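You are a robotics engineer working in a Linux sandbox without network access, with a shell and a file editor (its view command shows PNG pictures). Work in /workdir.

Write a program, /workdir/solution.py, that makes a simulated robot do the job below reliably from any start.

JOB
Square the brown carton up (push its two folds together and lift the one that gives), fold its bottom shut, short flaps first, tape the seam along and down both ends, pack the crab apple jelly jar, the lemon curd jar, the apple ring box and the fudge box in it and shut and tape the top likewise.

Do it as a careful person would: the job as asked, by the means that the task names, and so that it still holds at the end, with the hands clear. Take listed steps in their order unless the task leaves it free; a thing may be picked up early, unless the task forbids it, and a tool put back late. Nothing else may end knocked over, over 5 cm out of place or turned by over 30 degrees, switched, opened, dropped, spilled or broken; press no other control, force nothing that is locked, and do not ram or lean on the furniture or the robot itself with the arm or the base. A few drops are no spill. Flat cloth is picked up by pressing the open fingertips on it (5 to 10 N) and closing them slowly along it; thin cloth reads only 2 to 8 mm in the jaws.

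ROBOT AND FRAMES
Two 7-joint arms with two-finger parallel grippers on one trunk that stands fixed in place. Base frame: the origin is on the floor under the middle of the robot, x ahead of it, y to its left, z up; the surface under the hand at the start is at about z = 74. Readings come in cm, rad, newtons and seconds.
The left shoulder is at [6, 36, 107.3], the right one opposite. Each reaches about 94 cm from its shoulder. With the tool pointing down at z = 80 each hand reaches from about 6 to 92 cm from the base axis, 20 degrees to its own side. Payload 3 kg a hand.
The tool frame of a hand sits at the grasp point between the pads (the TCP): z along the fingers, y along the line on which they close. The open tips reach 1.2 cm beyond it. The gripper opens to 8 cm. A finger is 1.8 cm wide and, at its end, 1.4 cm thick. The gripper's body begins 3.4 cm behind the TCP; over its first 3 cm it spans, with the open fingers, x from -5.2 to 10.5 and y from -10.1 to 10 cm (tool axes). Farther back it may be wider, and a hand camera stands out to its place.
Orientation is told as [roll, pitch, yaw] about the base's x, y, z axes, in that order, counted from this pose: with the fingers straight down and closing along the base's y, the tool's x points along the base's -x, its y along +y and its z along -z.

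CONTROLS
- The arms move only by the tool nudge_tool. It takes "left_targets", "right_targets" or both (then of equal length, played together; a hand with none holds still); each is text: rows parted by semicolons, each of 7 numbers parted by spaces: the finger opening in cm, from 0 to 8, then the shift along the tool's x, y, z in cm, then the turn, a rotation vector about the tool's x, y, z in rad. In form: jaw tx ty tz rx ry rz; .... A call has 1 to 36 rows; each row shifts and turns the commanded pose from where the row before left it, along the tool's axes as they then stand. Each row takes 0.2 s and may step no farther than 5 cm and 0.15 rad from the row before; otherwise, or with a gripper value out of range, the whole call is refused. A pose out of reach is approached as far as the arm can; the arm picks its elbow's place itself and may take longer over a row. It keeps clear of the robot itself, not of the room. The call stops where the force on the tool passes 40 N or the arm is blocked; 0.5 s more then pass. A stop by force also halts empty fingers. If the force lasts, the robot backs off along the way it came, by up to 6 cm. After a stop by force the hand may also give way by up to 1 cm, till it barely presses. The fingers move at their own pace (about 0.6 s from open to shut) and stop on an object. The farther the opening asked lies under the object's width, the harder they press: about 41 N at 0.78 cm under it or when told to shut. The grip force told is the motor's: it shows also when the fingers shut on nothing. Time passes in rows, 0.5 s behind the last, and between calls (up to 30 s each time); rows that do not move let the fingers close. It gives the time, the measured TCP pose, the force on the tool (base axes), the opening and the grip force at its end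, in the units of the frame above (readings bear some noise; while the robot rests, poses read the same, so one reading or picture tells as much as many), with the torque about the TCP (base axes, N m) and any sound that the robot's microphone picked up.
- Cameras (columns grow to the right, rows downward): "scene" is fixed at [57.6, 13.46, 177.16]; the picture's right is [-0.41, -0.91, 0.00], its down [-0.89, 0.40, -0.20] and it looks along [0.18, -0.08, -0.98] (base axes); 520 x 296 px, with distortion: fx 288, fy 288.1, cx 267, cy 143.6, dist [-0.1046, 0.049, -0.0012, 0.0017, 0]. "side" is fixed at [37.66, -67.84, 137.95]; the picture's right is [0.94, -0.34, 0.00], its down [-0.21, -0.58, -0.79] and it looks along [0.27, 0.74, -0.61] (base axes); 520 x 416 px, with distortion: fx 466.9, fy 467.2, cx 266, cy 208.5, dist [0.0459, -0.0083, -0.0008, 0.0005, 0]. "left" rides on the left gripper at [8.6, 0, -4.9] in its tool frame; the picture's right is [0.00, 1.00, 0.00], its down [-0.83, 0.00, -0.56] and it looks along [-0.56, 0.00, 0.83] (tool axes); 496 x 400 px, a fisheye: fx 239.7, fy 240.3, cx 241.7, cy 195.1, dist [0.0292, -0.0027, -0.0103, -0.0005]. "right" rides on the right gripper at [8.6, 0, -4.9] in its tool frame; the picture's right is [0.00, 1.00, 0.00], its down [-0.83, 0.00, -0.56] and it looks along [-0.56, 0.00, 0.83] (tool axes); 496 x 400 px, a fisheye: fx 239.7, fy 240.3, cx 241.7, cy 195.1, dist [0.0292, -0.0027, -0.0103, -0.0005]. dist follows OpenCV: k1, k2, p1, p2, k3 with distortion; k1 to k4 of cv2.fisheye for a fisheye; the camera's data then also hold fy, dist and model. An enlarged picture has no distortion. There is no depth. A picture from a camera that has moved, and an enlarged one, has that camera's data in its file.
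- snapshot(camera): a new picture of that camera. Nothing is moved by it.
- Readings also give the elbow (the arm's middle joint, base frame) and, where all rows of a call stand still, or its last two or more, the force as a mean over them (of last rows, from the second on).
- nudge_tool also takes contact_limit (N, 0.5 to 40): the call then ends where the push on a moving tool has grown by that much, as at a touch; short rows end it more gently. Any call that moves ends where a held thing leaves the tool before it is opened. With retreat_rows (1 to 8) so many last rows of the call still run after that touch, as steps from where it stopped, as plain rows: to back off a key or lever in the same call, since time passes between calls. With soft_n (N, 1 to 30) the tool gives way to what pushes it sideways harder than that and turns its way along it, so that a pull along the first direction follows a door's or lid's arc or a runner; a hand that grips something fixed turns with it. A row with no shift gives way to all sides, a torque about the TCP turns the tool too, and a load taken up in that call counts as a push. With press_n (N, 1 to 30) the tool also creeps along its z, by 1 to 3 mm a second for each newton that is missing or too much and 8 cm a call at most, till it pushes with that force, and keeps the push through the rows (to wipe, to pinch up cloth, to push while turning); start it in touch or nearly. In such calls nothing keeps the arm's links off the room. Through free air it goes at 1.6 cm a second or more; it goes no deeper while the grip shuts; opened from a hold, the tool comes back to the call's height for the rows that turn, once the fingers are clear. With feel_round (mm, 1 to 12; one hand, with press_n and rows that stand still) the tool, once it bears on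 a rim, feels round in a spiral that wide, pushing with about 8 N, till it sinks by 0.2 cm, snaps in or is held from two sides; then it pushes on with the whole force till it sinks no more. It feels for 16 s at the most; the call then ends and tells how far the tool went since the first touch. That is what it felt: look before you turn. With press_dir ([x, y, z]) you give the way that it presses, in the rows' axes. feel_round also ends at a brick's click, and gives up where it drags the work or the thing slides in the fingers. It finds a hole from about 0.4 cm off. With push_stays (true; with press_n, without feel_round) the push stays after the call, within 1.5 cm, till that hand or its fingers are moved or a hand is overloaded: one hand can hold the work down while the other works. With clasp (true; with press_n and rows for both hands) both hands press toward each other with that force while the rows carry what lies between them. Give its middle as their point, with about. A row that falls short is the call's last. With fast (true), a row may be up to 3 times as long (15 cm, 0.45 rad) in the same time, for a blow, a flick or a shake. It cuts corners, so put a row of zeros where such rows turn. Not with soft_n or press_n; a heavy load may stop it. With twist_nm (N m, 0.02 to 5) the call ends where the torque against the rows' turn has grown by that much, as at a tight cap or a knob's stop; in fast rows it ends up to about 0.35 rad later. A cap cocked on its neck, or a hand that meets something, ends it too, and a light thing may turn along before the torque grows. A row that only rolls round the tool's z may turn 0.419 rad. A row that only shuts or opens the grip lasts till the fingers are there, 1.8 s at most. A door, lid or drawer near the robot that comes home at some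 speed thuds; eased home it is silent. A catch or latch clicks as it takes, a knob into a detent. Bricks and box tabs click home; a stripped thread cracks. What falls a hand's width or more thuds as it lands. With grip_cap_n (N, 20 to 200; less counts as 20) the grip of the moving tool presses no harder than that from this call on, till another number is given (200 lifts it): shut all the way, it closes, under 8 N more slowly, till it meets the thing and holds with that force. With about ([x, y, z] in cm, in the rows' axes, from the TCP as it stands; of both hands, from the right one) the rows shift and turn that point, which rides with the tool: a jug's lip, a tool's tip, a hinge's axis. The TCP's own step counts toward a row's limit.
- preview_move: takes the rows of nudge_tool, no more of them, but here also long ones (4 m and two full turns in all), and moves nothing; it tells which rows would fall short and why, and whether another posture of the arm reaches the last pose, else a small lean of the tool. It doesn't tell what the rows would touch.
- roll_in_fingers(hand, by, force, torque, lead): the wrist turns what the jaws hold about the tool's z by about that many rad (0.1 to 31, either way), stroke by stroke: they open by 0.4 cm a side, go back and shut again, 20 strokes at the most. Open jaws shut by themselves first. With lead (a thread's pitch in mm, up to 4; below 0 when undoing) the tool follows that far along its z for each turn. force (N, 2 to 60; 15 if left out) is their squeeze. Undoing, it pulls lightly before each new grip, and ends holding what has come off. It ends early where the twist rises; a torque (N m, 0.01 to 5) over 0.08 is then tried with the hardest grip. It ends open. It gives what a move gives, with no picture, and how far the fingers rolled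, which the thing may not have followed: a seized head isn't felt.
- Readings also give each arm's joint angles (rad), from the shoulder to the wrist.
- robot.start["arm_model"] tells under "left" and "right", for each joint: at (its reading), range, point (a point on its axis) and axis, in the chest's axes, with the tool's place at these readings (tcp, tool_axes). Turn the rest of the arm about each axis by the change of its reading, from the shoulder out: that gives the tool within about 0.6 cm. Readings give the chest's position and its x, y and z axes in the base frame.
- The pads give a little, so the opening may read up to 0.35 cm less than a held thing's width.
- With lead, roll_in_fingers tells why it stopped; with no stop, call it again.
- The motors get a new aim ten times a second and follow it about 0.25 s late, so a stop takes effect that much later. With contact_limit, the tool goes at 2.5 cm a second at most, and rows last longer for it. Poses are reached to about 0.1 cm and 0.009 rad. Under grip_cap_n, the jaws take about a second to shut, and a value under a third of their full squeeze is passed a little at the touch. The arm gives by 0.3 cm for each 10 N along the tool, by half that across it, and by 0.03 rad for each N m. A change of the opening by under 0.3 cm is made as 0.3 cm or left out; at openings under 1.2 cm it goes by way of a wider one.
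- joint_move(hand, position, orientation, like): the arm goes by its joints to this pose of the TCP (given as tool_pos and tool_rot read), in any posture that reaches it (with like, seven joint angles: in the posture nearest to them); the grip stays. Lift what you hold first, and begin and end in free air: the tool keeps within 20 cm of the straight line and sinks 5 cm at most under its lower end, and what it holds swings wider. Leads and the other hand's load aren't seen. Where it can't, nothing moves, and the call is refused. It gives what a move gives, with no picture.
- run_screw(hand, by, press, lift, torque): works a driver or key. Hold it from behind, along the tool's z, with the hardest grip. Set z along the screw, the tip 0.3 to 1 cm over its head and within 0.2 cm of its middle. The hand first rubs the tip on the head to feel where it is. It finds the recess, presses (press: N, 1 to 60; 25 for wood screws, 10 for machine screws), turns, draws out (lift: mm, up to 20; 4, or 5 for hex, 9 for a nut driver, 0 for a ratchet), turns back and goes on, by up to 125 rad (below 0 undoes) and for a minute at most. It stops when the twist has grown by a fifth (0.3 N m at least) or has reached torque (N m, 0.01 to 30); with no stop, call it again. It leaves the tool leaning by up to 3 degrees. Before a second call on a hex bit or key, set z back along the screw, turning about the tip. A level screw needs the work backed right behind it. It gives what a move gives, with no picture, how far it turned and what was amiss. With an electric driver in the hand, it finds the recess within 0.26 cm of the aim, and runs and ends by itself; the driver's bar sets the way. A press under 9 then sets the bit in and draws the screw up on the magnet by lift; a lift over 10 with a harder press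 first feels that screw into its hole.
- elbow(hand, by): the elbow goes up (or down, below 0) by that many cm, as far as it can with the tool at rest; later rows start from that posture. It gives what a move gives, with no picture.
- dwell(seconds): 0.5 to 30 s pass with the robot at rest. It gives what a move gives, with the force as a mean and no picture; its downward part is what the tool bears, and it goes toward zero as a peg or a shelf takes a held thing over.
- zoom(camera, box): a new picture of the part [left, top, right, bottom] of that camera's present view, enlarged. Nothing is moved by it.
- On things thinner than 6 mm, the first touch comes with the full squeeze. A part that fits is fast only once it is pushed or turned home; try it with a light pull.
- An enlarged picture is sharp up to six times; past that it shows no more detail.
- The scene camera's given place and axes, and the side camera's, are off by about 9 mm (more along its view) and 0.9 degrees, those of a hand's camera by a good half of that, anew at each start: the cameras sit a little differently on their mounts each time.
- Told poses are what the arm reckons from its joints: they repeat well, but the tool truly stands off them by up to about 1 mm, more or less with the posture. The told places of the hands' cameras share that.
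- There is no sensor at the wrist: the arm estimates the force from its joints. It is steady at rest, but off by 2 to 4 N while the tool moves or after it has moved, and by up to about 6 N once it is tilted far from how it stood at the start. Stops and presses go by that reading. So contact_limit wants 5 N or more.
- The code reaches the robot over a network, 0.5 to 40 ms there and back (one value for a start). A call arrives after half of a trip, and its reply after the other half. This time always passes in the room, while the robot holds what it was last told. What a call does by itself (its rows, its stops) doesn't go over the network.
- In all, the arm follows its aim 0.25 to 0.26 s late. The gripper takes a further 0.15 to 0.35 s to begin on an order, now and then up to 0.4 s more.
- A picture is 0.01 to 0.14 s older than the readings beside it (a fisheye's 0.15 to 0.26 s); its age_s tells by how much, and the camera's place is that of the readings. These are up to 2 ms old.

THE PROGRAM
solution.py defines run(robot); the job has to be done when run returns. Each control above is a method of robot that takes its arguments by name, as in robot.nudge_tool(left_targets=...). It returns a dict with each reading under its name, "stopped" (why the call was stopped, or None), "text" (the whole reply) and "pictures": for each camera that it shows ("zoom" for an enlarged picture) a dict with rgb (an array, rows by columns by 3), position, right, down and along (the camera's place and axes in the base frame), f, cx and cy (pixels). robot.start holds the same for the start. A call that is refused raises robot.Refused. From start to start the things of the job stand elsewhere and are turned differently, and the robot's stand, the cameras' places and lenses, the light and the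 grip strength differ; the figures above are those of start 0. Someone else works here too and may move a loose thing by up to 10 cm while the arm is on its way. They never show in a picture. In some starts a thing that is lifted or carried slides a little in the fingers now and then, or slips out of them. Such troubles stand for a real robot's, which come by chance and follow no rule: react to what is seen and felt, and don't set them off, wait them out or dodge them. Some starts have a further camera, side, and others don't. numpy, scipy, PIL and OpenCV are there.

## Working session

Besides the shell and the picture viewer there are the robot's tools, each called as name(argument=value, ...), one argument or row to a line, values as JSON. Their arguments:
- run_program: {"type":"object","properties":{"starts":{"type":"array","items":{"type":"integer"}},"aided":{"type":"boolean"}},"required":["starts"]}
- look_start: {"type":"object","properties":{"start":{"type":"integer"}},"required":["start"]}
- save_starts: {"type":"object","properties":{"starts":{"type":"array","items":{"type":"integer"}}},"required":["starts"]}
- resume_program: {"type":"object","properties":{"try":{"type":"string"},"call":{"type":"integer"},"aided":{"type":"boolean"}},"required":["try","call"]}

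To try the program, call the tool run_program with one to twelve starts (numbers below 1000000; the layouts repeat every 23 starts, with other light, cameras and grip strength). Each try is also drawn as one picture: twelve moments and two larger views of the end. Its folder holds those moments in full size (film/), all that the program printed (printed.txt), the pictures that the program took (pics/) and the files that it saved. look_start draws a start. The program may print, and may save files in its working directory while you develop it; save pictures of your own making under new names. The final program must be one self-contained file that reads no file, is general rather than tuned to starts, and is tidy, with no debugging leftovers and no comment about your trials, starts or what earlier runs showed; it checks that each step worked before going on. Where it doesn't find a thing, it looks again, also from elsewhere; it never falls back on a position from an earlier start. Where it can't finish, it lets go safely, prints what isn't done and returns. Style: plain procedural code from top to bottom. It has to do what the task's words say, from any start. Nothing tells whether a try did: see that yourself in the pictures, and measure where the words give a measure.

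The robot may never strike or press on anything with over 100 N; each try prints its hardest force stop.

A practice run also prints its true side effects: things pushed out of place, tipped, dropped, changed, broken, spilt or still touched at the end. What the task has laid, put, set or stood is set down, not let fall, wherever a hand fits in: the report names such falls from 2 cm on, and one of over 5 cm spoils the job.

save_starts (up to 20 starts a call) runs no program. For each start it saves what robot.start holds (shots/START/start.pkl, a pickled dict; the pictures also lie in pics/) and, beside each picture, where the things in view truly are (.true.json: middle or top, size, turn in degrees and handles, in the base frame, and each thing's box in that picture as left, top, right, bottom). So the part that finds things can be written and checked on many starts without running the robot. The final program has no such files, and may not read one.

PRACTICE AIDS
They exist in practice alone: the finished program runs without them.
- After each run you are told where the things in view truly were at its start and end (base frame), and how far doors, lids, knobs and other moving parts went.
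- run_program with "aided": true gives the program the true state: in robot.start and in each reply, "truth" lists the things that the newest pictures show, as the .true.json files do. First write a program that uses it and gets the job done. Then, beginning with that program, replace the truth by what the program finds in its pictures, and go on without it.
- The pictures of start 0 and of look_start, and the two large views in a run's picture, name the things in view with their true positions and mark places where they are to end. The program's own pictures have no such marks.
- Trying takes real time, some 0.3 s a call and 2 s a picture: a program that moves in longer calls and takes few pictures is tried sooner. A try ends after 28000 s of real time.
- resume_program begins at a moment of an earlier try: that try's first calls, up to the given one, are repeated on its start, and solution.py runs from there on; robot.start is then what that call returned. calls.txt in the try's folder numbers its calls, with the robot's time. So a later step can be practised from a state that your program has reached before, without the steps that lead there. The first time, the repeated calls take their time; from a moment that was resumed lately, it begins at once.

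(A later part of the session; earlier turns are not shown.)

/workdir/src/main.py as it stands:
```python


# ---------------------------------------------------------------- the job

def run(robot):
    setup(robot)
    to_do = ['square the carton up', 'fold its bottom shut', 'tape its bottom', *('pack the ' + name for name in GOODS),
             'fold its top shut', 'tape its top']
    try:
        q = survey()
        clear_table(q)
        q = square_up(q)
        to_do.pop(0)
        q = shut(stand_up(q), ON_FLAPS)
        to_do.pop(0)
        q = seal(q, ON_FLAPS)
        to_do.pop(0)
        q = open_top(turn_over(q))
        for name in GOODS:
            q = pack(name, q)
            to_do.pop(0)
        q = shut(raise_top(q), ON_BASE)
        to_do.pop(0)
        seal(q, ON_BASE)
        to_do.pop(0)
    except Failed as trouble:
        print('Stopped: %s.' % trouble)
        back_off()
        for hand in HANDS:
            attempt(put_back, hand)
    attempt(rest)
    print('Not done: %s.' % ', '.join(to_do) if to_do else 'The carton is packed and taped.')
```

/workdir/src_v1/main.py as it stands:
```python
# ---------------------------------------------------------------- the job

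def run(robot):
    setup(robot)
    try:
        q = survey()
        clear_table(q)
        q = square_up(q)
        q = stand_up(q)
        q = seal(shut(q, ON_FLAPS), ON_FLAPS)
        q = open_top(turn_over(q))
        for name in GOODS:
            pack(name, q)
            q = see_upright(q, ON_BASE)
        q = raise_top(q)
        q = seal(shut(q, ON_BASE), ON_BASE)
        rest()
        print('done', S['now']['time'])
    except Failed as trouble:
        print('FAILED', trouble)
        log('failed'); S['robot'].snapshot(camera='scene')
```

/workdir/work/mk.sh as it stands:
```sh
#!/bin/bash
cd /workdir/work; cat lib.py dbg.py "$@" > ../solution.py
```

```bash
cd /workdir; sed -i "s/'purple': lambda: (red > 0.2) \& (blue > 0.33) \& (blue > 0.7 \* red),/'purple': lambda: (red > 0.29) \& (blue > 0.43) \& (blue > 0.7 * red),/" src/b2_find.py; grep purple src/b2_find.py; cd vis; nproc; for s in 065_start101 065_start102 065_start103 065_start104 066_start105 066_start106 066_start107 066_start108 066_start109 066_start110 066_start111 066_start112; do echo $s:r1; done | OMP_NUM_THREADS=1 xargs -P 4 -n 1 python reg.py
```

```text
        'purple': lambda: (red > 0.29) & (blue > 0.43) & (blue > 0.7 * red),
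2
065_start101 r1 tape [0.3, 0.0, 0.8]  | fudg [-0.0, -0.1, -0.2] 0.73/0.02 | appl [0.1, 0.1, -0.1] 0.81/0.07 | crab [0.1, 0.1, 0.0] 0.47/0.01 | lemo [-0.1, -0.1, 0.0] 0.66/0.03
065_start104 r1 tape [0.2, -0.1, 0.8]  | fudg [0.0, -0.1, 5.0] 0.47/0.07 | appl [0.3, 0.1, -1.2] 0.76/0.04 | crab [0.2, 0.2, 0.0] 0.38/0.02 | lemo [0.0, -0.1, 0.0] 0.77/0.02
065_start102 r1 tape [0.2, 0.2, 1.5]  | fudg [0.2, -0.1, -1.3] 0.64/0.08 | appl [0.1, 0.3, -0.5] 0.90/0.03 | crab [-0.1, 0.2, 0.0] 0.53/0.00 | lemo [0.0, -0.1, 0.0] 0.49/0.01
065_start103 r1 tape [0.2, -0.1, 0.6]  | fudg [-0.1, -0.1, 4.0] 0.42/0.04 | appl [0.1, -0.0, -0.5] 0.65/0.05 | crab [0.0, -0.0, 0.0] 0.38/0.00 | lemo [-0.2, -0.1, 0.0] 0.62/0.01
066_start105 r1 tape [0.2, 0.1, 0.5]  | fudg [0.1, -0.0, 0.0] 0.78/0.04 | appl [0.1, 0.1, -0.3] 0.50/0.07 | crab [0.2, 0.2, 0.0] 0.44/0.01 | lemo [0.0, -0.1, 0.0] 0.84/0.01
066_start106 r1 tape [0.5, 0.3, -0.4]  | fudg [-0.0, -0.3, 1.2] 0.70/0.09 | appl [0.4, 0.1, -1.8] 0.50/0.07 | crab [0.2, 0.2, 0.0] 0.58/0.00 | lemo [-0.1, -0.1, 0.0] 0.76/0.00
066_start107 r1 tape [-0.1, 0.4, 0.9]  | fudg [0.2, 0.0, 2.2] 0.53/0.08 | appl [-0.0, 0.4, -0.6] 0.55/0.06 | crab [-0.0, 0.3, 0.0] 0.51/0.00 | lemo [0.1, -0.0, 0.0] 0.71/0.02
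066_start108 r1 tape ?  | fudg [0.0, 0.0, -0.2] 0.59/0.04 | appl [0.4, 0.3, -0.9] 0.32/0.04 | crab [0.1, 0.3, 0.0] 0.53/0.01 | lemo [0.0, -0.0, 0.0] 0.81/0.01
066_start109 r1 tape [0.2, 0.2, 1.4]  | fudg [0.2, -0.0, -3.9] 0.60/0.08 | appl [0.0, 0.3, -1.1] 0.62/0.09 | crab [0.1, 0.3, 0.0] 0.49/0.00 | lemo [-0.0, 0.0, 0.0] 0.70/0.03
066_start110 r1 tape [-0.0, -0.0, 1.1]  | fudg [-0.0, 0.0, -2.9] 0.64/0.05 | appl [-0.1, 0.1, 0.5] 0.72/0.10 | crab [-0.1, 0.1, 0.0] 0.43/0.01 | lemo [-0.0, 0.0, 0.0] 0.65/0.02
066_start111 r1 tape [0.3, -0.0, 0.9]  | fudg [-0.0, -0.1, -0.9] 0.46/0.08 | appl [0.2, 0.0, 0.8] 0.74/0.05 | crab [0.1, 0.1, 0.0] 0.38/0.01 | lemo [-0.1, -0.1, 0.0] 0.87/0.01
066_start112 r1 tape [0.3, 0.0, 0.8]  | fudg [0.0, -0.2, 2.4] 0.59/0.11 | appl [0.2, 0.2, 1.3] 0.77/0.05 | crab [0.1, 0.1, 0.0] 0.53/0.00 | lemo [-0.0, -0.1, 0.0] 0.73/0.03
```

```bash
cd /workdir; cat src/mk.sh; src/mk.sh main.py; python -c "import ast;ast.parse(open('/workdir/solution.py').read())"; wc -l solution.py
```

```text
#!/bin/bash
cd /workdir/src; cat a_motion.py b_vision.py b2_find.py c_steps.py dbg.py "$@" > ../solution.py; python3 -m py_compile ../solution.py
1507 solution.py
```

run_program(
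  starts=[113,114,115,116,117,118,119,120],
  aided=true,
)

```text
start 113: the program ran to its end; ended at 1278 s after 516 calls; force stops 0; side effects: none; picture: runs/067_start113/film.png
truly, at the start (base frame, cm): crab apple jelly jar middle [62.6, 26.8, 77.1], turned -55.0 degrees; brown carton inside top [66.0, 6.9, 81.8], turned -95.0 degrees; lemon curd jar middle [72.3, -21.7, 77.1], turned -8.0 degrees; apple ring box middle [72.0, 23.1, 77.0], turned 6.0 degrees; fudge box middle [85.0, -29.6, 76.0], turned 177.0 degrees; brown carton back bottom flap middle [60.4, -7.6, 75.1], turned to 0.0 degrees (shut 90.0, open 0.0); brown carton back wall middle [69.0, -8.4, 75.1], turned to 178.0 degrees (shut 90.0, open 0.0); brown carton back top flap middle [77.6, -9.1, 75.1], turned to 0.0 degrees (shut 90.0, open 0.0); brown carton left bottom flap middle [62.3, 10.3, 74.8], turned to 0.0 degrees (shut 90.0, open 0.0); red tape gun middle [71.9, 43.2, 76.9], turned -4.0 degrees; brown carton front bottom flap middle [61.6, 7.3, 74.2], turned to 0.0 degrees (shut 90.0, open 0.0); brown carton left wall middle [70.5, 9.6, 74.8], turned to 2.0 degrees (shut 90.0, open 0.0); brown carton front top flap middle [78.8, 5.9, 74.2], turned to 0.0 degrees (shut 90.0, open 0.0); brown carton left top flap middle [78.7, 8.9, 74.8], turned to 0.0 degrees (shut 90.0, open 0.0)
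truly, at the end (base frame, cm): brown carton middle [74.0, -5.7, 79.0], turned -139.0 degrees; crab apple jelly jar middle [67.2, -5.9, 77.8], turned -75.0 degrees; brown carton inside top [69.0, 0.2, 74.8], turned -139.0 degrees; lemon curd jar middle [62.4, -1.1, 77.8], turned 103.0 degrees; apple ring box middle [74.1, 3.1, 77.7], turned -49.0 degrees; fudge box middle [68.1, 1.4, 76.3], turned 131.0 degrees; brown carton right top flap middle [63.4, -4.4, 83.4], turned to 89.7 degrees (shut 90.0, open 0.0); brown carton right wall middle [60.6, -7.0, 79.0], turned to 87.5 degrees (shut 90.0, open 0.0); brown carton back top flap middle [66.0, 2.7, 83.8], turned to 89.9 degrees (shut 90.0, open 0.0); brown carton back wall middle [63.5, 5.6, 79.0], turned to 92.5 degrees (shut 90.0, open 0.0); red tape gun middle [72.0, 43.5, 76.9], turned 23.0 degrees; brown carton front top flap middle [71.5, -2.8, 83.8], turned to 90.0 degrees (shut 90.0, open 0.0); brown carton left top flap middle [74.1, 4.3, 83.4], turned to 89.7 degrees (shut 90.0, open 0.0); brown carton left wall middle [76.9, 6.9, 79.0], turned to 87.5 degrees (shut 90.0, open 0.0); brown carton back bottom flap middle [66.0, 2.7, 74.2], turned to 90.0 degrees (shut 90.0, open 0.0); brown carton left bottom flap middle [74.1, 4.3, 74.5], turned to 89.7 degrees (shut 90.0, open 0.0)
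truly, parts that move: brown carton back bottom flap turns from 90 (shut) to 0 (open) degrees: 0 at the start, -1.5 to 90.3 on the way, 90 at the end; brown carton back wall turns from 90 (shut) to 0 (open) degrees: 178 at the start, 45 to 178 on the way, 92.5 at the end; brown carton back top flap turns from 90 (shut) to 0 (open) degrees: 0 at the start, -125.7 to 90.3 on the way, 89.9 at the end; brown carton left bottom flap turns from 90 (shut) to 0 (open) degrees: 0 at the start, 0 to 114.9 on the way, 89.7 at the end; brown carton front bottom flap turns from 90 (shut) to 0 (open) degrees: 0 at the start, -4.4 to 90.3 on the way, 90 at the end; brown carton left wall turns from 90 (shut) to 0 (open) degrees: 2 at the start, 2 to 135 on the way, 87.5 at the end; brown carton front top flap turns from 90 (shut) to 0 (open) degrees: 0 at the start, -123.5 to 90.3 on the way, 90 at the end; brown carton left top flap turns from 90 (shut) to 0 (open) degrees: 0 at the start, -123.8 to 102.3 on the way, 89.7 at the end
t969 Trouble: the tape tore on the way
t1029 Trouble: stopped in row 6 (left hand): the held thing left the tool; the commanded pose is
t1131 Trouble: the tape tore on the way
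t1265 Stopped: stopped in row 3 (left hand): the held thing left the tool; the commanded pose is
t1278 Not done: tape its top.

start 114: the program ran to its end; ended at 631 s after 267 calls; force stops 0; side effects: none; picture: runs/067_start114/film.png
truly, at the start (base frame, cm): brown carton middle [72.7, 14.1, 74.2], turned -99.0 degrees; crab apple jelly jar middle [57.2, 34.7, 77.1], turned 160.0 degrees; brown carton inside top [68.6, 14.8, 81.8], turned -99.0 degrees; lemon curd jar middle [72.6, -26.5, 77.1], turned 94.0 degrees; apple ring box middle [82.2, 33.9, 77.0], turned -105.0 degrees; fudge box middle [71.4, -15.9, 76.0], turned 156.0 degrees; brown carton back wall middle [70.4, -0.7, 75.1], turned to 178.0 degrees (shut 90.0, open 0.0); brown carton right bottom flap middle [61.7, -2.4, 74.4], turned to -0.0 degrees (shut 90.0, open 0.0); brown carton back bottom flap middle [61.8, 0.7, 75.1], turned to 0.0 degrees (shut 90.0, open 0.0); brown carton right top flap middle [78.0, -5.0, 74.4], turned to -0.0 degrees (shut 90.0, open 0.0); brown carton back top flap middle [78.9, -2.0, 75.1], turned to 0.0 degrees (shut 90.0, open 0.0); brown carton left bottom flap middle [65.1, 18.4, 74.8], turned to 0.0 degrees (shut 90.0, open 0.0); brown carton front bottom flap middle [64.2, 15.5, 74.2], turned to 0.0 degrees (shut 90.0, open 0.0); brown carton front top flap middle [81.2, 12.8, 74.2], turned to 0.0 degrees (shut 90.0, open 0.0); brown carton left wall middle [73.2, 17.1, 74.8], turned to 2.0 degrees (shut 90.0, open 0.0); brown carton left top flap middle [81.3, 15.8, 74.8], turned to 0.0 degrees (shut 90.0, open 0.0)
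truly, at the end (base frame, cm): brown carton middle [73.1, -6.4, 79.0], turned -139.0 degrees; crab apple jelly jar middle [57.2, 34.7, 77.1], turned 160.0 degrees; brown carton inside top [68.1, -0.6, 74.8], turned -139.0 degrees; lemon curd jar middle [59.0, -49.0, 77.1], turned 76.0 degrees; apple ring box middle [73.9, 65.0, 77.0], turned 180.0 degrees; fudge box middle [67.4, 0.3, 76.4], turned 130.0 degrees; brown carton right top flap middle [57.1, -10.2, 84.6], turned to -71.3 degrees (shut 90.0, open 0.0); brown carton back top flap middle [60.3, 7.6, 85.0], turned to -72.3 degrees (shut 90.0, open 0.0); brown carton right wall middle [59.7, -7.7, 79.0], turned to 87.5 degrees (shut 90.0, open 0.0); brown carton front top flap middle [75.4, -9.2, 85.1], turned to -70.9 degrees (shut 90.0, open 0.0); brown carton back wall middle [62.6, 4.9, 79.0], turned to 92.5 degrees (shut 90.0, open 0.0); brown carton left top flap middle [78.6, 8.6, 84.7], turned to -70.8 degrees (shut 90.0, open 0.0); brown carton right bottom flap middle [62.5, -5.1, 74.6], turned to 89.8 degrees (shut 90.0, open 0.0); brown carton left wall middle [76.0, 6.2, 79.0], turned to 87.5 degrees (shut 90.0, open 0.0); brown carton back bottom flap middle [65.1, 1.9, 74.2], turned to 90.1 degrees (shut 90.0, open 0.0); brown carton front bottom flap middle [70.6, -3.5, 74.2], turned to 90.1 degrees (shut 90.0, open 0.0)
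truly, parts that move: brown carton back wall turns from 90 (shut) to 0 (open) degrees: 178 at the start, 45 to 178 on the way, 92.5 at the end; brown carton right bottom flap turns from 90 (shut) to 0 (open) degrees: -0 at the start, -0 to 118.3 on the way, 89.8 at the end; brown carton back bottom flap turns from 90 (shut) to 0 (open) degrees: 0 at the start, -1.5 to 90.3 on the way, 90.1 at the end; brown carton right top flap turns from 90 (shut) to 0 (open) degrees: -0 at the start, -124.5 to -0 on the way, -71.3 at the end; brown carton back top flap turns from 90 (shut) to 0 (open) degrees: 0 at the start, -126 to 2.5 on the way, -72.3 at the end; brown carton left bottom flap turns from 90 (shut) to 0 (open) degrees: 0 at the start, 0 to 113.4 on the way, 89.8 at the end; brown carton front bottom flap turns from 90 (shut) to 0 (open) degrees: 0 at the start, -1.9 to 90.3 on the way, 90.1 at the end; brown carton front top flap turns from 90 (shut) to 0 (open) degrees: 0 at the start, -123.6 to 5.8 on the way, -70.9 at the end
t623 Stopped: the robot refused: it found no way there; nothing moved.
t631 Not done: pack the apple ring box, pack the crab apple jelly jar, pack the lemon curd jar,

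start 115: the program ran to its end; ended at 1257 s after 540 calls; force stops 0; side effects: none; picture: runs/067_start115/film.png
truly, at the start (base frame, cm): crab apple jelly jar middle [55.9, 22.4, 77.1], turned -130.0 degrees; brown carton inside top [68.8, 12.5, 81.8], turned -90.0 degrees; lemon curd jar middle [70.3, -16.9, 77.1], turned 107.0 degrees; apple ring box middle [77.2, 29.0, 77.0], turned 180.0 degrees; fudge box middle [67.6, -27.2, 76.0], turned -27.0 degrees; brown carton left bottom flap middle [64.8, 15.5, 74.8], turned to 0.0 degrees (shut 90.0, open 0.0); brown carton right bottom flap middle [64.8, -5.5, 74.4], turned to -0.0 degrees (shut 90.0, open 0.0); brown carton back bottom flap middle [64.4, -2.5, 75.1], turned to 0.0 degrees (shut 90.0, open 0.0); brown carton front bottom flap middle [64.4, 12.5, 74.2], turned to 0.0 degrees (shut 90.0, open 0.0); brown carton left wall middle [73.0, 15.5, 74.8], turned to 2.0 degrees (shut 90.0, open 0.0); red tape gun middle [72.9, 43.8, 76.9], turned 0.0 degrees; brown carton back wall middle [73.0, -2.5, 75.1], turned to 178.0 degrees (shut 90.0, open 0.0); brown carton back top flap middle [81.6, -2.5, 75.1], turned to 0.0 degrees (shut 90.0, open 0.0); brown carton left top flap middle [81.2, 15.5, 74.8], turned to 0.0 degrees (shut 90.0, open 0.0); brown carton front top flap middle [81.6, 12.5, 74.2], turned to 0.0 degrees (shut 90.0, open 0.0)
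truly, at the end (base frame, cm): brown carton middle [73.6, -6.6, 79.0], turned -141.0 degrees; crab apple jelly jar middle [66.5, -6.7, 77.8], turned -150.0 degrees; brown carton inside top [68.7, -0.7, 74.8], turned -141.0 degrees; lemon curd jar middle [62.3, -1.7, 77.8], turned -150.0 degrees; apple ring box middle [73.9, 2.4, 77.7], turned 129.0 degrees; fudge box middle [68.2, 0.2, 76.3], turned -51.0 degrees; red tape gun middle [70.9, 17.4, 82.7], turned 88.0 degrees; brown carton right top flap middle [63.1, -5.1, 83.4], turned to 90.0 degrees (shut 90.0, open 0.0); brown carton right wall middle [60.2, -7.6, 79.0], turned to 87.5 degrees (shut 90.0, open 0.0); brown carton back top flap middle [65.8, 1.9, 83.8], turned to 90.3 degrees (shut 90.0, open 0.0); brown carton back wall middle [63.3, 4.9, 79.0], turned to 92.5 degrees (shut 90.0, open 0.0); brown carton front top flap middle [71.1, -3.6, 83.8], turned to 90.2 degrees (shut 90.0, open 0.0); brown carton left top flap middle [73.9, 3.4, 83.4], turned to 89.9 degrees (shut 90.0, open 0.0); brown carton right bottom flap middle [63.1, -5.1, 74.5], turned to 89.7 degrees (shut 90.0, open 0.0); brown carton left wall middle [76.7, 5.9, 79.0], turned to 87.5 degrees (shut 90.0, open 0.0); brown carton back bottom flap middle [65.8, 1.9, 74.2], turned to 90.0 degrees (shut 90.0, open 0.0)
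truly, parts that move: brown carton left bottom flap turns from 90 (shut) to 0 (open) degrees: 0 at the start, 0 to 113 on the way, 89.7 at the end; brown carton right bottom flap turns from 90 (shut) to 0 (open) degrees: -0 at the start, -0 to 116.9 on the way, 89.7 at the end; brown carton back bottom flap turns from 90 (shut) to 0 (open) degrees: 0 at the start, -1.9 to 90.3 on the way, 90 at the end; brown carton front bottom flap turns from 90 (shut) to 0 (open) degrees: 0 at the start, -1.2 to 90.3 on the way, 90 at the end; brown carton left wall turns from 90 (shut) to 0 (open) degrees: 2 at the start, 2 to 135 on the way, 87.5 at the end; brown carton back wall turns from 90 (shut) to 0 (open) degrees: 178 at the start, 45 to 178 on the way, 92.5 at the end; brown carton back top flap turns from 90 (shut) to 0 (open) degrees: 0 at the start, -127 to 90.3 on the way, 90.3 at the end; brown carton left top flap turns from 90 (shut) to 0 (open) degrees: 0 at the start, -124.3 to 102.8 on the way, 89.9 at the end
t972 Trouble: the tape tore on the way
t1094 Trouble: the tape tore on the way
t1158 Trouble: stopped in row 22 (left hand): the held thing left the tool; the commanded pose i
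t1249 Stopped: the tape does not run along the seam and down both ends.
t1257 Not done: tape its top.

start 116: the program ran to its end; ended at 1348 s after 544 calls; force stops 0; side effects: none; picture: runs/067_start116/film.png
truly, at the start (base frame, cm): brown carton middle [70.0, 3.7, 74.2], turned -77.0 degrees; crab apple jelly jar middle [73.1, 24.5, 77.1], turned -38.0 degrees; brown carton inside top [65.9, 2.7, 81.8], turned -77.0 degrees; lemon curd jar middle [84.3, -23.4, 77.1], turned 99.0 degrees; apple ring box middle [90.6, 13.6, 77.0], turned -57.0 degrees; fudge box middle [76.0, -29.7, 76.0], turned -94.0 degrees; brown carton right bottom flap middle [66.1, -15.7, 74.4], turned to -0.0 degrees (shut 90.0, open 0.0); brown carton back bottom flap middle [65.0, -12.9, 75.1], turned to 0.0 degrees (shut 90.0, open 0.0); brown carton right wall middle [74.1, -13.9, 74.4], turned to 2.0 degrees (shut 90.0, open 0.0); brown carton back wall middle [73.4, -10.9, 75.1], turned to 178.0 degrees (shut 90.0, open 0.0); brown carton left wall middle [69.3, 6.6, 74.8], turned to 2.0 degrees (shut 90.0, open 0.0); brown carton left bottom flap middle [61.2, 4.7, 74.8], turned to 0.0 degrees (shut 90.0, open 0.0); brown carton left top flap middle [77.3, 8.5, 74.8], turned to 0.0 degrees (shut 90.0, open 0.0); red tape gun middle [84.6, 40.8, 76.9], turned 5.0 degrees; brown carton front bottom flap middle [61.6, 1.7, 74.2], turned to 0.0 degrees (shut 90.0, open 0.0); brown carton front top flap middle [78.4, 5.7, 74.2], turned to 0.0 degrees (shut 90.0, open 0.0)
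truly, at the end (base frame, cm): brown carton middle [73.0, -7.0, 79.0], turned -142.0 degrees; crab apple jelly jar middle [65.9, -6.8, 77.8], turned -57.0 degrees; brown carton inside top [68.3, -0.9, 74.8], turned -142.0 degrees; lemon curd jar middle [61.8, -1.8, 77.8], turned -131.0 degrees; apple ring box middle [73.2, 2.1, 77.7], turned -51.0 degrees; fudge box middle [67.7, 0.1, 76.3], turned 129.0 degrees; brown carton right top flap middle [62.5, -5.3, 83.4], turned to 89.7 degrees (shut 90.0, open 0.0); brown carton right wall middle [59.6, -7.8, 79.0], turned to 87.5 degrees (shut 90.0, open 0.0); brown carton back top flap middle [65.4, 1.7, 83.8], turned to 89.9 degrees (shut 90.0, open 0.0); brown carton front top flap middle [70.7, -4.0, 83.8], turned to 90.0 degrees (shut 90.0, open 0.0); brown carton back wall middle [63.0, 4.7, 79.0], turned to 92.5 degrees (shut 90.0, open 0.0); brown carton left top flap middle [73.5, 3.0, 83.4], turned to 89.7 degrees (shut 90.0, open 0.0); brown carton right bottom flap middle [62.5, -5.3, 74.5], turned to 89.7 degrees (shut 90.0, open 0.0); brown carton left wall middle [76.4, 5.5, 79.0], turned to 87.5 degrees (shut 90.0, open 0.0); brown carton back bottom flap middle [65.4, 1.7, 74.2], turned to 90.0 degrees (shut 90.0, open 0.0); brown carton front bottom flap middle [70.7, -4.0, 74.2], turned to 90.0 degrees (shut 90.0, open 0.0)
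truly, parts that move: brown carton right bottom flap turns from 90 (shut) to 0 (open) degrees: -0 at the start, -0 to 114 on the way, 89.7 at the end; brown carton back bottom flap turns from 90 (shut) to 0 (open) degrees: 0 at the start, -1.5 to 90.3 on the way, 90 at the end; brown carton right wall turns from 90 (shut) to 0 (open) degrees: 2 at the start, 2 to 135 on the way, 87.5 at the end; brown carton back wall turns from 90 (shut) to 0 (open) degrees: 178 at the start, 45 to 178 on the way, 92.5 at the end; brown carton left wall turns from 90 (shut) to 0 (open) degrees: 2 at the start, 2 to 135 on the way, 87.5 at the end; brown carton left bottom flap turns from 90 (shut) to 0 (open) degrees: 0 at the start, 0 to 112.4 on the way, 89.7 at the end; brown carton left top flap turns from 90 (shut) to 0 (open) degrees: 0 at the start, -123.5 to 103.8 on the way, 89.7 at the end; brown carton front bottom flap turns from 90 (shut) to 0 (open) degrees: 0 at the start, -1.2 to 90.3 on the way, 90 at the end
t988 Trouble: the tape tore on the way
t1110 Trouble: the tape tore on the way
t1229 Trouble: the tape tore on the way
t1340 Stopped: the tape does not run along the seam and down both ends.
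t1348 Not done: tape its top.

start 117: the program ran to its end; ended at 1407 s after 575 calls; force stops 0; side effects: none; picture: runs/067_start117/film.png
truly, at the start (base frame, cm): crab apple jelly jar middle [66.5, 19.1, 77.1], turned 17.0 degrees; brown carton inside top [64.0, 1.2, 81.8], turned -89.0 degrees; lemon curd jar middle [60.1, -30.5, 77.1], turned 2.0 degrees; apple ring box middle [80.1, 22.2, 77.0], turned 148.0 degrees; fudge box middle [68.5, -36.3, 76.0], turned -151.0 degrees; brown carton back bottom flap middle [59.8, -13.9, 75.1], turned to 0.0 degrees (shut 90.0, open 0.0); brown carton back wall middle [68.4, -13.7, 75.1], turned to 178.0 degrees (shut 90.0, open 0.0); brown carton left bottom flap middle [59.9, 4.2, 74.8], turned to 0.0 degrees (shut 90.0, open 0.0); brown carton front bottom flap middle [59.6, 1.1, 74.2], turned to 0.0 degrees (shut 90.0, open 0.0); red tape gun middle [72.2, 37.7, 76.9], turned -1.0 degrees; brown carton back top flap middle [77.0, -13.6, 75.1], turned to 0.0 degrees (shut 90.0, open 0.0); brown carton left wall middle [68.1, 4.3, 74.8], turned to 2.0 degrees (shut 90.0, open 0.0)
truly, at the end (base frame, cm): brown carton middle [74.0, -7.9, 79.0], turned -148.0 degrees; crab apple jelly jar middle [67.2, -7.1, 77.8], turned -2.0 degrees; brown carton inside top [70.0, -1.4, 74.8], turned -148.0 degrees; lemon curd jar middle [63.1, -1.6, 77.8], turned 112.0 degrees; apple ring box middle [75.3, 0.9, 77.7], turned 123.0 degrees; fudge box middle [69.4, -0.5, 76.3], turned 123.0 degrees; red tape gun middle [70.1, 35.6, 76.9], turned 3.0 degrees; brown carton right top flap middle [63.8, -5.1, 83.4], turned to 89.7 degrees (shut 90.0, open 0.0); brown carton right wall middle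 [60.6, -7.2, 79.0], turned to 87.5 degrees (shut 90.0, open 0.0); brown carton front top flap middle [72.0, -4.7, 83.8], turned to 90.0 degrees (shut 90.0, open 0.0); brown carton back top flap middle [67.4, 1.5, 83.8], turned to 89.9 degrees (shut 90.0, open 0.0); brown carton back wall middle [65.4, 4.8, 79.0], turned to 92.5 degrees (shut 90.0, open 0.0); brown carton left top flap middle [75.6, 1.9, 83.4], turned to 89.7 degrees (shut 90.0, open 0.0); brown carton front bottom flap middle [72.0, -4.7, 74.2], turned to 90.0 degrees (shut 90.0, open 0.0); brown carton left wall middle [78.8, 4.1, 79.0], turned to 87.5 degrees (shut 90.0, open 0.0); brown carton back bottom flap middle [67.4, 1.5, 74.2], turned to 90.0 degrees (shut 90.0, open 0.0)
truly, parts that move: brown carton back bottom flap turns from 90 (shut) to 0 (open) degrees: 0 at the start, -1.4 to 90.3 on the way, 90 at the end; brown carton back wall turns from 90 (shut) to 0 (open) degrees: 178 at the start, 45 to 178 on the way, 92.5 at the end; brown carton left bottom flap turns from 90 (shut) to 0 (open) degrees: 0 at the start, 0 to 115.6 on the way, 89.7 at the end; brown carton front bottom flap turns from 90 (shut) to 0 (open) degrees: 0 at the start, -4.6 to 90.3 on the way, 90 at the end; brown carton back top flap turns from 90 (shut) to 0 (open) degrees: 0 at the start, -127 to 90.3 on the way, 89.9 at the end; brown carton left wall turns from 90 (shut) to 0 (open) degrees: 2 at the start, 2 to 135 on the way, 87.5 at the end; brown carton left top flap turns from 90 (shut) to 0 (open) degrees: 0 at the start, -124.1 to 102 on the way, 89.7 at the end; brown carton front top flap turns from 90 (shut) to 0 (open) degrees: 0 at the start, -124.8 to 90.3 on the way, 90 at the end
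t883 Trouble: left hand out of reach, approached as far as the arm can: row 9 (row 9: the arm w
t886 The left hand is not clear: left hand out of reach, approached as far as the arm can: row 
t910 Trouble: left hand out of reach, approached as far as the arm can: row 9 (row 9: the arm w
t1398 Stopped: the tape does not run along the seam and down both ends.
t1406 Not done: tape its top.

start 118: the program ran to its end; ended at 1499 s after 595 calls; force stops 0; side effects: none; picture: runs/067_start118/film.png
truly, at the start (base frame, cm): brown carton middle [69.4, 0.6, 74.2], turned -80.0 degrees; crab apple jelly jar middle [64.4, 20.7, 77.1], turned -54.0 degrees; brown carton inside top [65.2, -0.1, 81.8], turned -80.0 degrees; lemon curd jar middle [57.2, -19.0, 77.1], turned -113.0 degrees; apple ring box middle [90.8, 7.8, 77.0], turned -140.0 degrees; fudge box middle [77.3, -34.1, 76.0], turned 75.0 degrees; brown carton back bottom flap middle [63.3, -15.6, 75.1], turned to 0.0 degrees (shut 90.0, open 0.0); brown carton right bottom flap middle [64.2, -18.5, 74.4], turned to -0.0 degrees (shut 90.0, open 0.0); brown carton left bottom flap middle [60.7, 2.2, 74.8], turned to 0.0 degrees (shut 90.0, open 0.0); brown carton front bottom flap middle [60.8, -0.8, 74.2], turned to 0.0 degrees (shut 90.0, open 0.0); brown carton back wall middle [71.8, -14.2, 75.1], turned to 178.0 degrees (shut 90.0, open 0.0); brown carton left wall middle [68.9, 3.6, 74.8], turned to 2.0 degrees (shut 90.0, open 0.0); brown carton back top flap middle [80.4, -12.8, 75.1], turned to 0.0 degrees (shut 90.0, open 0.0); brown carton left top flap middle [77.0, 4.9, 74.8], turned to 0.0 degrees (shut 90.0, open 0.0); brown carton front top flap middle [77.9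, 2.0, 74.2], turned to 0.0 degrees (shut 90.0, open 0.0); red tape gun middle [76.1, 36.6, 76.9], turned -2.0 degrees
truly, at the end (base frame, cm): brown carton middle [73.3, -7.2, 79.0], turned -144.0 degrees; crab apple jelly jar middle [66.5, -6.9, 77.8], turned -69.0 degrees; brown carton inside top [68.8, -1.0, 74.8], turned -144.0 degrees; lemon curd jar middle [62.1, -1.8, 77.8], turned -11.0 degrees; apple ring box middle [74.1, 1.5, 77.7], turned 127.0 degrees; fudge box middle [68.3, -0.3, 76.3], turned -54.0 degrees; brown carton right top flap middle [62.9, -5.1, 83.4], turned to 89.7 degrees (shut 90.0, open 0.0); brown carton right wall middle [59.9, -7.5, 79.0], turned to 87.5 degrees (shut 90.0, open 0.0); brown carton front top flap middle [71.1, -4.1, 83.8], turned to 90.0 degrees (shut 90.0, open 0.0); brown carton back top flap middle [66.0, 1.7, 83.8], turned to 89.9 degrees (shut 90.0, open 0.0); red tape gun middle [76.1, 36.2, 76.9], turned 2.0 degrees; brown carton back wall middle [63.8, 4.8, 79.0], turned to 92.5 degrees (shut 90.0, open 0.0); brown carton left top flap middle [74.2, 2.7, 83.4], turned to 89.7 degrees (shut 90.0, open 0.0); brown carton right bottom flap middle [62.9, -5.1, 74.5], turned to 89.7 degrees (shut 90.0, open 0.0); brown carton left wall middle [77.2, 5.1, 79.0], turned to 87.5 degrees (shut 90.0, open 0.0); brown carton front bottom flap middle [71.1, -4.1, 74.2], turned to 90.0 degrees (shut 90.0, open 0.0)
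truly, parts that move: brown carton back bottom flap turns from 90 (shut) to 0 (open) degrees: 0 at the start, -1.5 to 90.3 on the way, 90 at the end; brown carton right bottom flap turns from 90 (shut) to 0 (open) degrees: -0 at the start, -0 to 117.4 on the way, 89.7 at the end; brown carton left bottom flap turns from 90 (shut) to 0 (open) degrees: 0 at the start, 0 to 114.5 on the way, 89.7 at the end; brown carton front bottom flap turns from 90 (shut) to 0 (open) degrees: 0 at the start, -3.8 to 90.3 on the way, 90 at the end; brown carton back wall turns from 90 (shut) to 0 (open) degrees: 178 at the start, 45 to 178 on the way, 92.5 at the end; brown carton left wall turns from 90 (shut) to 0 (open) degrees: 2 at the start, 2 to 135 on the way, 87.5 at the end; brown carton back top flap turns from 90 (shut) to 0 (open) degrees: 0 at the start, -126.5 to 90.3 on the way, 89.9 at the end; brown carton left top flap turns from 90 (shut) to 0 (open) degrees: 0 at the start, -123.5 to 103.6 on the way, 89.7 at the end
t899 Trouble: left hand out of reach, approached as far as the arm can: row 8 (row 8: the arm w
t902 The left hand is not clear: left hand out of reach, approached as far as the arm can: row 
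t924 Trouble: left hand out of reach, approached as far as the arm can: row 8 (row 8: the arm w
t1491 Stopped: the tape does not run along the seam and down both ends.
t1499 Not done: tape its top.

start 119: the program ran to its end; ended at 966 s after 416 calls; force stops 0; side effects: none; picture: runs/067_start119/film.png
truly, at the start (base frame, cm): crab apple jelly jar middle [62.3, 26.0, 77.1], turned -99.0 degrees; brown carton inside top [68.8, 7.5, 81.8], turned -90.0 degrees; lemon curd jar middle [77.6, -30.7, 77.1], turned 172.0 degrees; apple ring box middle [74.1, 24.9, 77.0], turned 61.0 degrees; fudge box middle [72.2, -22.8, 76.0], turned 150.0 degrees; brown carton left bottom flap middle [64.8, 10.5, 74.8], turned to 0.0 degrees (shut 90.0, open 0.0); brown carton right bottom flap middle [64.8, -10.5, 74.4], turned to -0.0 degrees (shut 90.0, open 0.0); brown carton back bottom flap middle [64.4, -7.5, 75.1], turned to 0.0 degrees (shut 90.0, open 0.0); brown carton front bottom flap middle [64.4, 7.5, 74.2], turned to 0.0 degrees (shut 90.0, open 0.0); brown carton right wall middle [73.0, -10.6, 74.4], turned to 2.0 degrees (shut 90.0, open 0.0); red tape gun middle [72.9, 38.8, 76.9], turned 0.0 degrees; brown carton back wall middle [73.0, -7.5, 75.1], turned to 178.0 degrees (shut 90.0, open 0.0); brown carton left wall middle [73.0, 10.5, 74.8], turned to 2.0 degrees (shut 90.0, open 0.0); brown carton right top flap middle [81.2, -10.5, 74.4], turned to -0.0 degrees (shut 90.0, open 0.0); brown carton back top flap middle [81.6, -7.5, 75.1], turned to 0.0 degrees (shut 90.0, open 0.0); brown carton left top flap middle [81.2, 10.5, 74.8], turned to 0.0 degrees (shut 90.0, open 0.0)
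truly, at the end (base frame, cm): brown carton middle [72.5, -7.7, 79.0], turned -140.0 degrees; crab apple jelly jar middle [65.8, -7.6, 77.8], turned -117.0 degrees; brown carton inside top [67.6, -1.8, 74.8], turned -140.0 degrees; lemon curd jar middle [61.0, -2.5, 77.8], turned -69.0 degrees; apple ring box middle [72.5, 1.4, 77.7], turned -50.0 degrees; fudge box middle [67.1, -0.9, 76.3], turned 129.0 degrees; brown carton right top flap middle [62.0, -6.2, 83.4], turned to 89.7 degrees (shut 90.0, open 0.0); brown carton right wall middle [59.1, -8.7, 79.0], turned to 87.8 degrees (shut 90.0, open 0.0); red tape gun middle [68.5, 14.6, 76.7], turned 51.0 degrees; brown carton front top flap middle [70.0, -4.7, 83.8], turned to 90.0 degrees (shut 90.0, open 0.0); brown carton back top flap middle [64.7, 0.9, 83.8], turned to 90.0 degrees (shut 90.0, open 0.0); brown carton back wall middle [62.2, 3.8, 79.0], turned to 92.2 degrees (shut 90.0, open 0.0); brown carton left top flap middle [72.7, 2.3, 83.4], turned to 89.7 degrees (shut 90.0, open 0.0); brown carton right bottom flap middle [62.0, -6.2, 74.5], turned to 89.7 degrees (shut 90.0, open 0.0); brown carton left wall middle [75.6, 4.9, 79.0], turned to 87.8 degrees (shut 90.0, open 0.0); brown carton front bottom flap middle [70.0, -4.7, 74.2], turned to 90.0 degrees (shut 90.0, open 0.0)
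truly, parts that move: brown carton left bottom flap turns from 90 (shut) to 0 (open) degrees: 0 at the start, 0 to 113.2 on the way, 89.7 at the end; brown carton right bottom flap turns from 90 (shut) to 0 (open) degrees: -0 at the start, -0 to 117.2 on the way, 89.7 at the end; brown carton back bottom flap turns from 90 (shut) to 0 (open) degrees: 0 at the start, -1.5 to 90.3 on the way, 90 at the end; brown carton front bottom flap turns from 90 (shut) to 0 (open) degrees: 0 at the start, -1.5 to 90.3 on the way, 90 at the end; brown carton right wall turns from 90 (shut) to 0 (open) degrees: 2 at the start, 2 to 135 on the way, 87.8 at the end; brown carton back wall turns from 90 (shut) to 0 (open) degrees: 178 at the start, 45 to 178 on the way, 92.2 at the end; brown carton left wall turns from 90 (shut) to 0 (open) degrees: 2 at the start, 2 to 135 on the way, 87.8 at the end; brown carton right top flap turns from 90 (shut) to 0 (open) degrees: -0 at the start, -124.2 to 101.5 on the way, 89.7 at the end
t940 Trouble: stopped in row 8 (right hand): the arm was blocked (hand on something outside); t
t954 Stopped: stopped in row 23 (left hand): the held thing left the tool; the commanded pose i
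t966 Not done: tape its top.

start 120: the program ran to its end; ended at 1201 s after 542 calls; force stops 0; side effects: none; picture: runs/067_start120/film.png
truly, at the start (base frame, cm): brown carton middle [72.9, -4.6, 74.2], turned -102.0 degrees; crab apple jelly jar middle [57.1, 5.3, 77.1], turned -129.0 degrees; brown carton inside top [68.8, -3.7, 81.8], turned -102.0 degrees; lemon curd jar middle [59.4, -34.0, 77.1], turned -142.0 degrees; apple ring box middle [69.9, 14.6, 77.0], turned -57.0 degrees; fudge box middle [67.7, -44.7, 76.0], turned 44.0 degrees; brown carton back bottom flap middle [61.2, -17.4, 75.1], turned to 0.0 degrees (shut 90.0, open 0.0); brown carton left bottom flap middle [65.5, 0.1, 74.8], turned to 0.0 degrees (shut 90.0, open 0.0); brown carton back wall middle [69.7, -19.2, 75.1], turned to 178.0 degrees (shut 90.0, open 0.0); brown carton front bottom flap middle [64.4, -2.8, 74.2], turned to 0.0 degrees (shut 90.0, open 0.0); brown carton left wall middle [73.5, -1.7, 74.8], turned to 2.0 degrees (shut 90.0, open 0.0); red tape gun middle [79.5, 31.5, 76.9], turned 15.0 degrees; brown carton left top flap middle [81.6, -3.4, 74.8], turned to 0.0 degrees (shut 90.0, open 0.0); brown carton back top flap middle [78.1, -21.1, 75.1], turned to 0.0 degrees (shut 90.0, open 0.0); brown carton front top flap middle [81.3, -6.5, 74.2], turned to 0.0 degrees (shut 90.0, open 0.0)
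truly, at the end (base frame, cm): brown carton middle [72.5, -6.7, 79.0], turned -142.0 degrees; crab apple jelly jar middle [65.9, -6.7, 77.8], turned -114.0 degrees; brown carton inside top [67.8, -0.7, 74.8], turned -142.0 degrees; lemon curd jar middle [61.5, -1.7, 77.8], turned -21.0 degrees; apple ring box middle [72.9, 2.0, 77.7], turned -51.0 degrees; fudge box middle [67.1, 0.3, 76.3], turned -51.0 degrees; brown carton right top flap middle [62.0, -5.0, 83.4], turned to 89.7 degrees (shut 90.0, open 0.0); brown carton right wall middle [59.1, -7.4, 79.0], turned to 87.5 degrees (shut 90.0, open 0.0); brown carton back top flap middle [64.9, 2.0, 83.8], turned to 89.9 degrees (shut 90.0, open 0.0); brown carton front top flap middle [70.2, -3.7, 83.8], turned to 90.0 degrees (shut 90.0, open 0.0); brown carton back wall middle [62.6, 5.0, 79.0], turned to 92.5 degrees (shut 90.0, open 0.0); brown carton left top flap middle [73.0, 3.3, 83.4], turned to 89.7 degrees (shut 90.0, open 0.0); red tape gun middle [80.3, 29.3, 76.9], turned 35.0 degrees; brown carton left wall middle [76.0, 5.7, 79.0], turned to 87.5 degrees (shut 90.0, open 0.0); brown carton back bottom flap middle [64.9, 2.0, 74.2], turned to 90.0 degrees (shut 90.0, open 0.0); brown carton front bottom flap middle [70.2, -3.7, 74.2], turned to 90.0 degrees (shut 90.0, open 0.0)
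truly, parts that move: brown carton back bottom flap turns from 90 (shut) to 0 (open) degrees: 0 at the start, -1.5 to 90.3 on the way, 90 at the end; brown carton left bottom flap turns from 90 (shut) to 0 (open) degrees: 0 at the start, 0 to 114.3 on the way, 89.7 at the end; brown carton back wall turns from 90 (shut) to 0 (open) degrees: 178 at the start, 45 to 178 on the way, 92.5 at the end; brown carton front bottom flap turns from 90 (shut) to 0 (open) degrees: 0 at the start, -2.2 to 90.3 on the way, 90 at the end; brown carton left wall turns from 90 (shut) to 0 (open) degrees: 2 at the start, 2 to 135 on the way, 87.5 at the end; brown carton left top flap turns from 90 (shut) to 0 (open) degrees: 0 at the start, -123.1 to 100.8 on the way, 89.7 at the end; brown carton back top flap turns from 90 (shut) to 0 (open) degrees: 0 at the start, -125.9 to 90.3 on the way, 89.9 at the end; brown carton front top flap turns from 90 (shut) to 0 (open) degrees: 0 at the start, -124.6 to 90.3 on the way, 90 at the end
t602 Trouble: the fudge box is not between the fingers
t640 Trouble: stopped in row 2 (right hand): the held thing left the tool; the commanded pose i
t959 Trouble: stopped in row 12 (left hand): the held thing left the tool; the commanded pose i
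t1192 Stopped: the tape does not run along the seam and down both ends.
t1201 Not done: tape its top.
```

```bash
cd /workdir
awk '/^look .*upright/{n++} {print}' runs/067_start116/log.txt | tail -62 | cut -c1-200
```

```text
look 21 t606 fudge box [72.0, -50.0, -0.2] err [0.1, -0.0, -0.2]  
picked fudge box t612 l F[1, 0, -3] d[0.0, 0.06, -0.03] g4.00 r F[0, -1, -3] d[-0.04, 0.03, 0.0] g4.32 
put fudge box None [-0.05  0.1   0.18] t625 l F[-1, -1, -1] d[-0.01, 0.07, -0.02] g4.00 r F[2, -1, 1] d[-0.05, 0.1, 0.08] g4.32 
look 23 t636 upright [67.8, -0.8, 40.4, 2.7, -71.2, -73.0, -71.3, -73.0] err [-0.0, -0.0, -0.1, 0.6, -0.6, -0.3, -0.5, -1.5] [0.69] 
packed fudge box 1.0579361466935433
look 24 t645 apple ring box [65.0, 32.0, -0.3] err [0.2, 0.1, -0.3]  
picked apple ring box t652 l F[0, -2, -3] d[0.12, -0.13, -0.08] g3.93 r F[1, 0, 0] d[0.03, 0.03, 0.0] g5.52 
put apple ring box None [ 0.03 -0.12  0.26] t663 l F[1, 0, 1] d[0.03, -0.12, 0.16] g3.93 r F[0, -1, 1] d[-0.01, 0.03, 0.02] g5.52 
look 26 t672 upright [68.0, -0.5, 40.1, 2.8, -71.4, -72.7, -70.8, -72.6] err [-0.0, -0.0, -0.0, 0.5, -0.5, -0.1, -0.1, -1.2] [0.68] 
packed apple ring box 0.9399436421275097
look 27 t680 crab apple jelly jar [65.0, 52.1, -0.0] err [0.1, 0.1, 0.0]  
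picked crab apple jelly jar t687 l F[2, -1, -5] d[0.04, -0.03, 0.04] g4.93 r F[1, 0, 0] d[0.02, 0.02, 0.0] g5.52 
put crab apple jelly jar None [0.2  0.03 0.13] t700 l F[1, 1, -1] d[0.2, 0.03, 0.03] g4.92 r F[1, 0, 1] d[-0.01, 0.02, 0.02] g5.52 
look 29 t709 upright [67.8, -1.0, 38.8, 2.9, -71.1, -72.6, -71.3, -72.4] err [0.0, -0.0, -0.1, 0.8, -0.4, 0.0, -0.2, -1.1] [0.71] 
packed crab apple jelly jar 0.462701407877788
look 30 t718 lemon curd jar [76.1, -62.0, -0.0] err [-0.0, -0.0, 0.0]  
picked lemon curd jar t724 l F[1, 2, -2] d[0.02, -0.02, 0.0] g6.02 r F[1, -1, -2] d[0.04, 0.06, -0.02] g4.91 
put lemon curd jar None [0.07 0.03 0.33] t737 l F[-1, -2, -3] d[0.01, 0.0, 0.01] g6.02 r F[2, 1, 0] d[0.07, 0.03, 0.23] g4.91 
look 32 t747 upright [67.5, -1.2, 39.1, 2.9, -71.3, -73.1, -71.5, -72.4] err [0.0, -0.0, -0.1, 0.6, -0.7, -0.5, -0.4, -1.1] [0.7] 
packed lemon curd jar 0.6744967895534233
look 33 t776 upright [67.7, -1.0, 38.3, 2.2, -9.2, -11.6, -12.9, -9.5] err [-0.1, -0.1, 0.2, -0.2, -0.2, -0.4, 0.4, 0.8] [0.64, 0.41] 
shorts down t810 l F[3, 0, 2] d[-0.06, 0.01, 0.06] g7.97 r F[1, 0, 4] d[0.13, -0.04, 0.14] g7.97 
look 34 t818 upright [67.8, -1.0, 38.4, 2.4, 55.8, -11.9, 53.4, -9.1] err [-0.0, -0.1, 0.3, -0.0, 1.5, -0.6, 0.8, 1.3] [0.65, 0.65] 
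held t832 l F[-1, 0, -1] d[-0.02, -0.01, 0.1] g7.97 r F[1, -1, 2] d[0.17, -0.09, 0.12] g7.96 
left long t848 l F[4, -3, 8] d[0.13, -0.21, 0.39] g4.01 r F[2, -1, 0] d[0.12, -0.09, 0.02] g7.96 
right long t871 l F[4, -3, 8] d[0.09, -0.16, 0.39] g4.01 r F[-2, 2, 7] d[0.03, 0.08, 0.38] g4.12 
look 35 t877 upright [67.7, -1.0, 38.5, 2.5, 90.2, 38.7, 89.4, 39.3] err [-0.1, -0.1, 0.4, 0.1, 1.8, -0.0, 1.0, 0.2] [0.67, 0.67] 
look 36 t896 gun [75.2, 38.1, 7.1] err [-0.3, 0.0, 1.1]  
holder t914 l F[1, 0, -7] d[-0.04, 0.02, -0.08] g2.20 r F[1, 2, 8] d[0.02, -0.03, 0.26] g4.44 
touch -0.15 [18.57531359 -3.35       -0.35      ] t928 l F[1, 2, 3] d[0.03, 0.03, 0.17] g2.20 r F[2, 2, 5] d[0.04, -0.01, 0.12] g4.48  rip
tack t931 l F[0, 0, 5] d[-0.06, -0.06, 0.26] g2.19 r F[1, 2, 5] d[0.02, -0.03, 0.09] g4.49  rip, rip
let go t936 l F[0, 0, -4] d[0.01, -0.02, -0.12] g2.20 r F[0, 1, 1] d[-0.0, -0.03, -0.08] g4.49  rip, snap
steady t944 l F[1, 0, -4] d[-0.01, -0.05, -0.06] g2.20 r F[-4, -4, 14] d[0.0, 0.0, 0.0] g7.97 
near wall F [-6, -2, -3] d [-0.31, -0.1, -0.1] M [-17, 111, -4] g2.21   rip
corner F [2, 0, -2] d [0.04, 0.07, -0.2] M [20, -84, 27] g2.22   snap, rip, rip, rip rip, rip, rip, rip rip, rip, rip, rip rip
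far 0.6 F [7, 0, -5] d [0.2, 0.12, -0.26] M [20, -132, 24] g2.31   rip, snap, rip
cut F [5, 0, -5] d [0.01, -0.02, -0.21] M [8, -73, 16] g2.31   rip, snap
Trouble: the tape tore on the way
look 37 t1025 upright [67.8, -1.0, 38.3, 1.9, 89.4, 88.4, 89.9, 89.7] err [0.0, -0.0, 0.2, -0.5, -0.3, -1.6, 0.2, -0.3] [0.63, 0.56] 
look 38 t1041 gun [75.3, 38.0, 7.8] err [-0.2, 0.0, 0.8]  
steady t1066 l F[0, 1, -6] d[-0.14, 0.06, -0.07] g2.20 r F[-1, -2, 14] d[0.0, 0.0, 0.0] g7.97 
near wall F [-5, 0, -4] d [-0.42, 0.03, -0.06] M [-5, 88, -15] g2.21   rip
corner F [2, 0, -2] d [-0.05, 0.11, -0.08] M [-2, -92, -1] g2.21   snap, rip, rip, rip rip, rip, rip, rip rip, rip, rip, rip
far 0.3 F [7, 1, -2] d [0.25, 0.16, -0.2] M [12, -138, 13] g2.25   rip, rip, snap, rip
cut F [3, -1, -6] d [-0.01, 0.03, -0.18] M [13, -87, 10] g2.27   snap
Trouble: the tape tore on the way
look 39 t1145 upright [67.8, -1.0, 38.4, 2.0, 89.4, 88.7, 90.1, 89.8] err [0.0, -0.0, 0.3, -0.4, -0.3, -1.2, 0.4, -0.2] [0.64, 0.64] 
look 40 t1160 gun [75.4, 38.2, 8.5] err [-0.3, 0.0, 0.5]  
steady t1186 l F[1, 0, -4] d[0.08, 0.01, -0.08] g2.20 r F[-4, -3, 14] d[0.0, 0.0, 0.0] g7.97 
near wall F [-6, -1, -5] d [-0.36, -0.15, -0.03] M [-8, 99, 8] g2.21   rip
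corner F [2, 0, -2] d [0.07, 0.05, -0.16] M [27, -83, 20] g2.21   snap, rip, rip, rip rip, rip, rip, rip rip, rip, rip, rip
far 0.3 F [7, -1, -4] d [0.28, 0.13, -0.28] M [6, -122, 25] g2.29   rip, rip, snap, rip
cut F [5, -1, -3] d [0.02, -0.05, -0.15] M [16, -80, 8] g2.29   rip, snap
Trouble: the tape tore on the way
look 41 t1264 upright [67.9, -1.0, 38.2, 2.1, 88.7, 89.1, 90.1, 89.9] err [-0.0, -0.1, 0.0, -0.1, -1.0, -0.8, 0.4, -0.1] [0.64, 0.65] 
look 42 t1279 gun [75.5, 38.1, 9.3] err [-0.2, -0.1, 1.3]  
steady t1305 l F[0, 0, -5] d[-0.03, -0.0, 0.02] g2.20 r F[-4, -3, 12] d[0.0, 0.0, 0.0] g8.00 
  stopped t1306 stopped in row 7 (right hand): the arm was blocked (hand on something outside); the commanded pose is now the measured one
Trouble: a move did not finish: stopped in row 7 (right hand): the arm was blocked (hand on something outside); the commanded pose is now the measured one
look 43 t1340 upright [68.0, -1.2, 38.5, 2.1, 89.1, 88.3, 90.0, 90.0] err [0.0, -0.0, 0.0, 0.1, -0.6, -1.6, 0.3, 0.0] [0.65, 0.65] 
Stopped: the tape does not run along the seam and down both ends.
Not done: tape its top.
```

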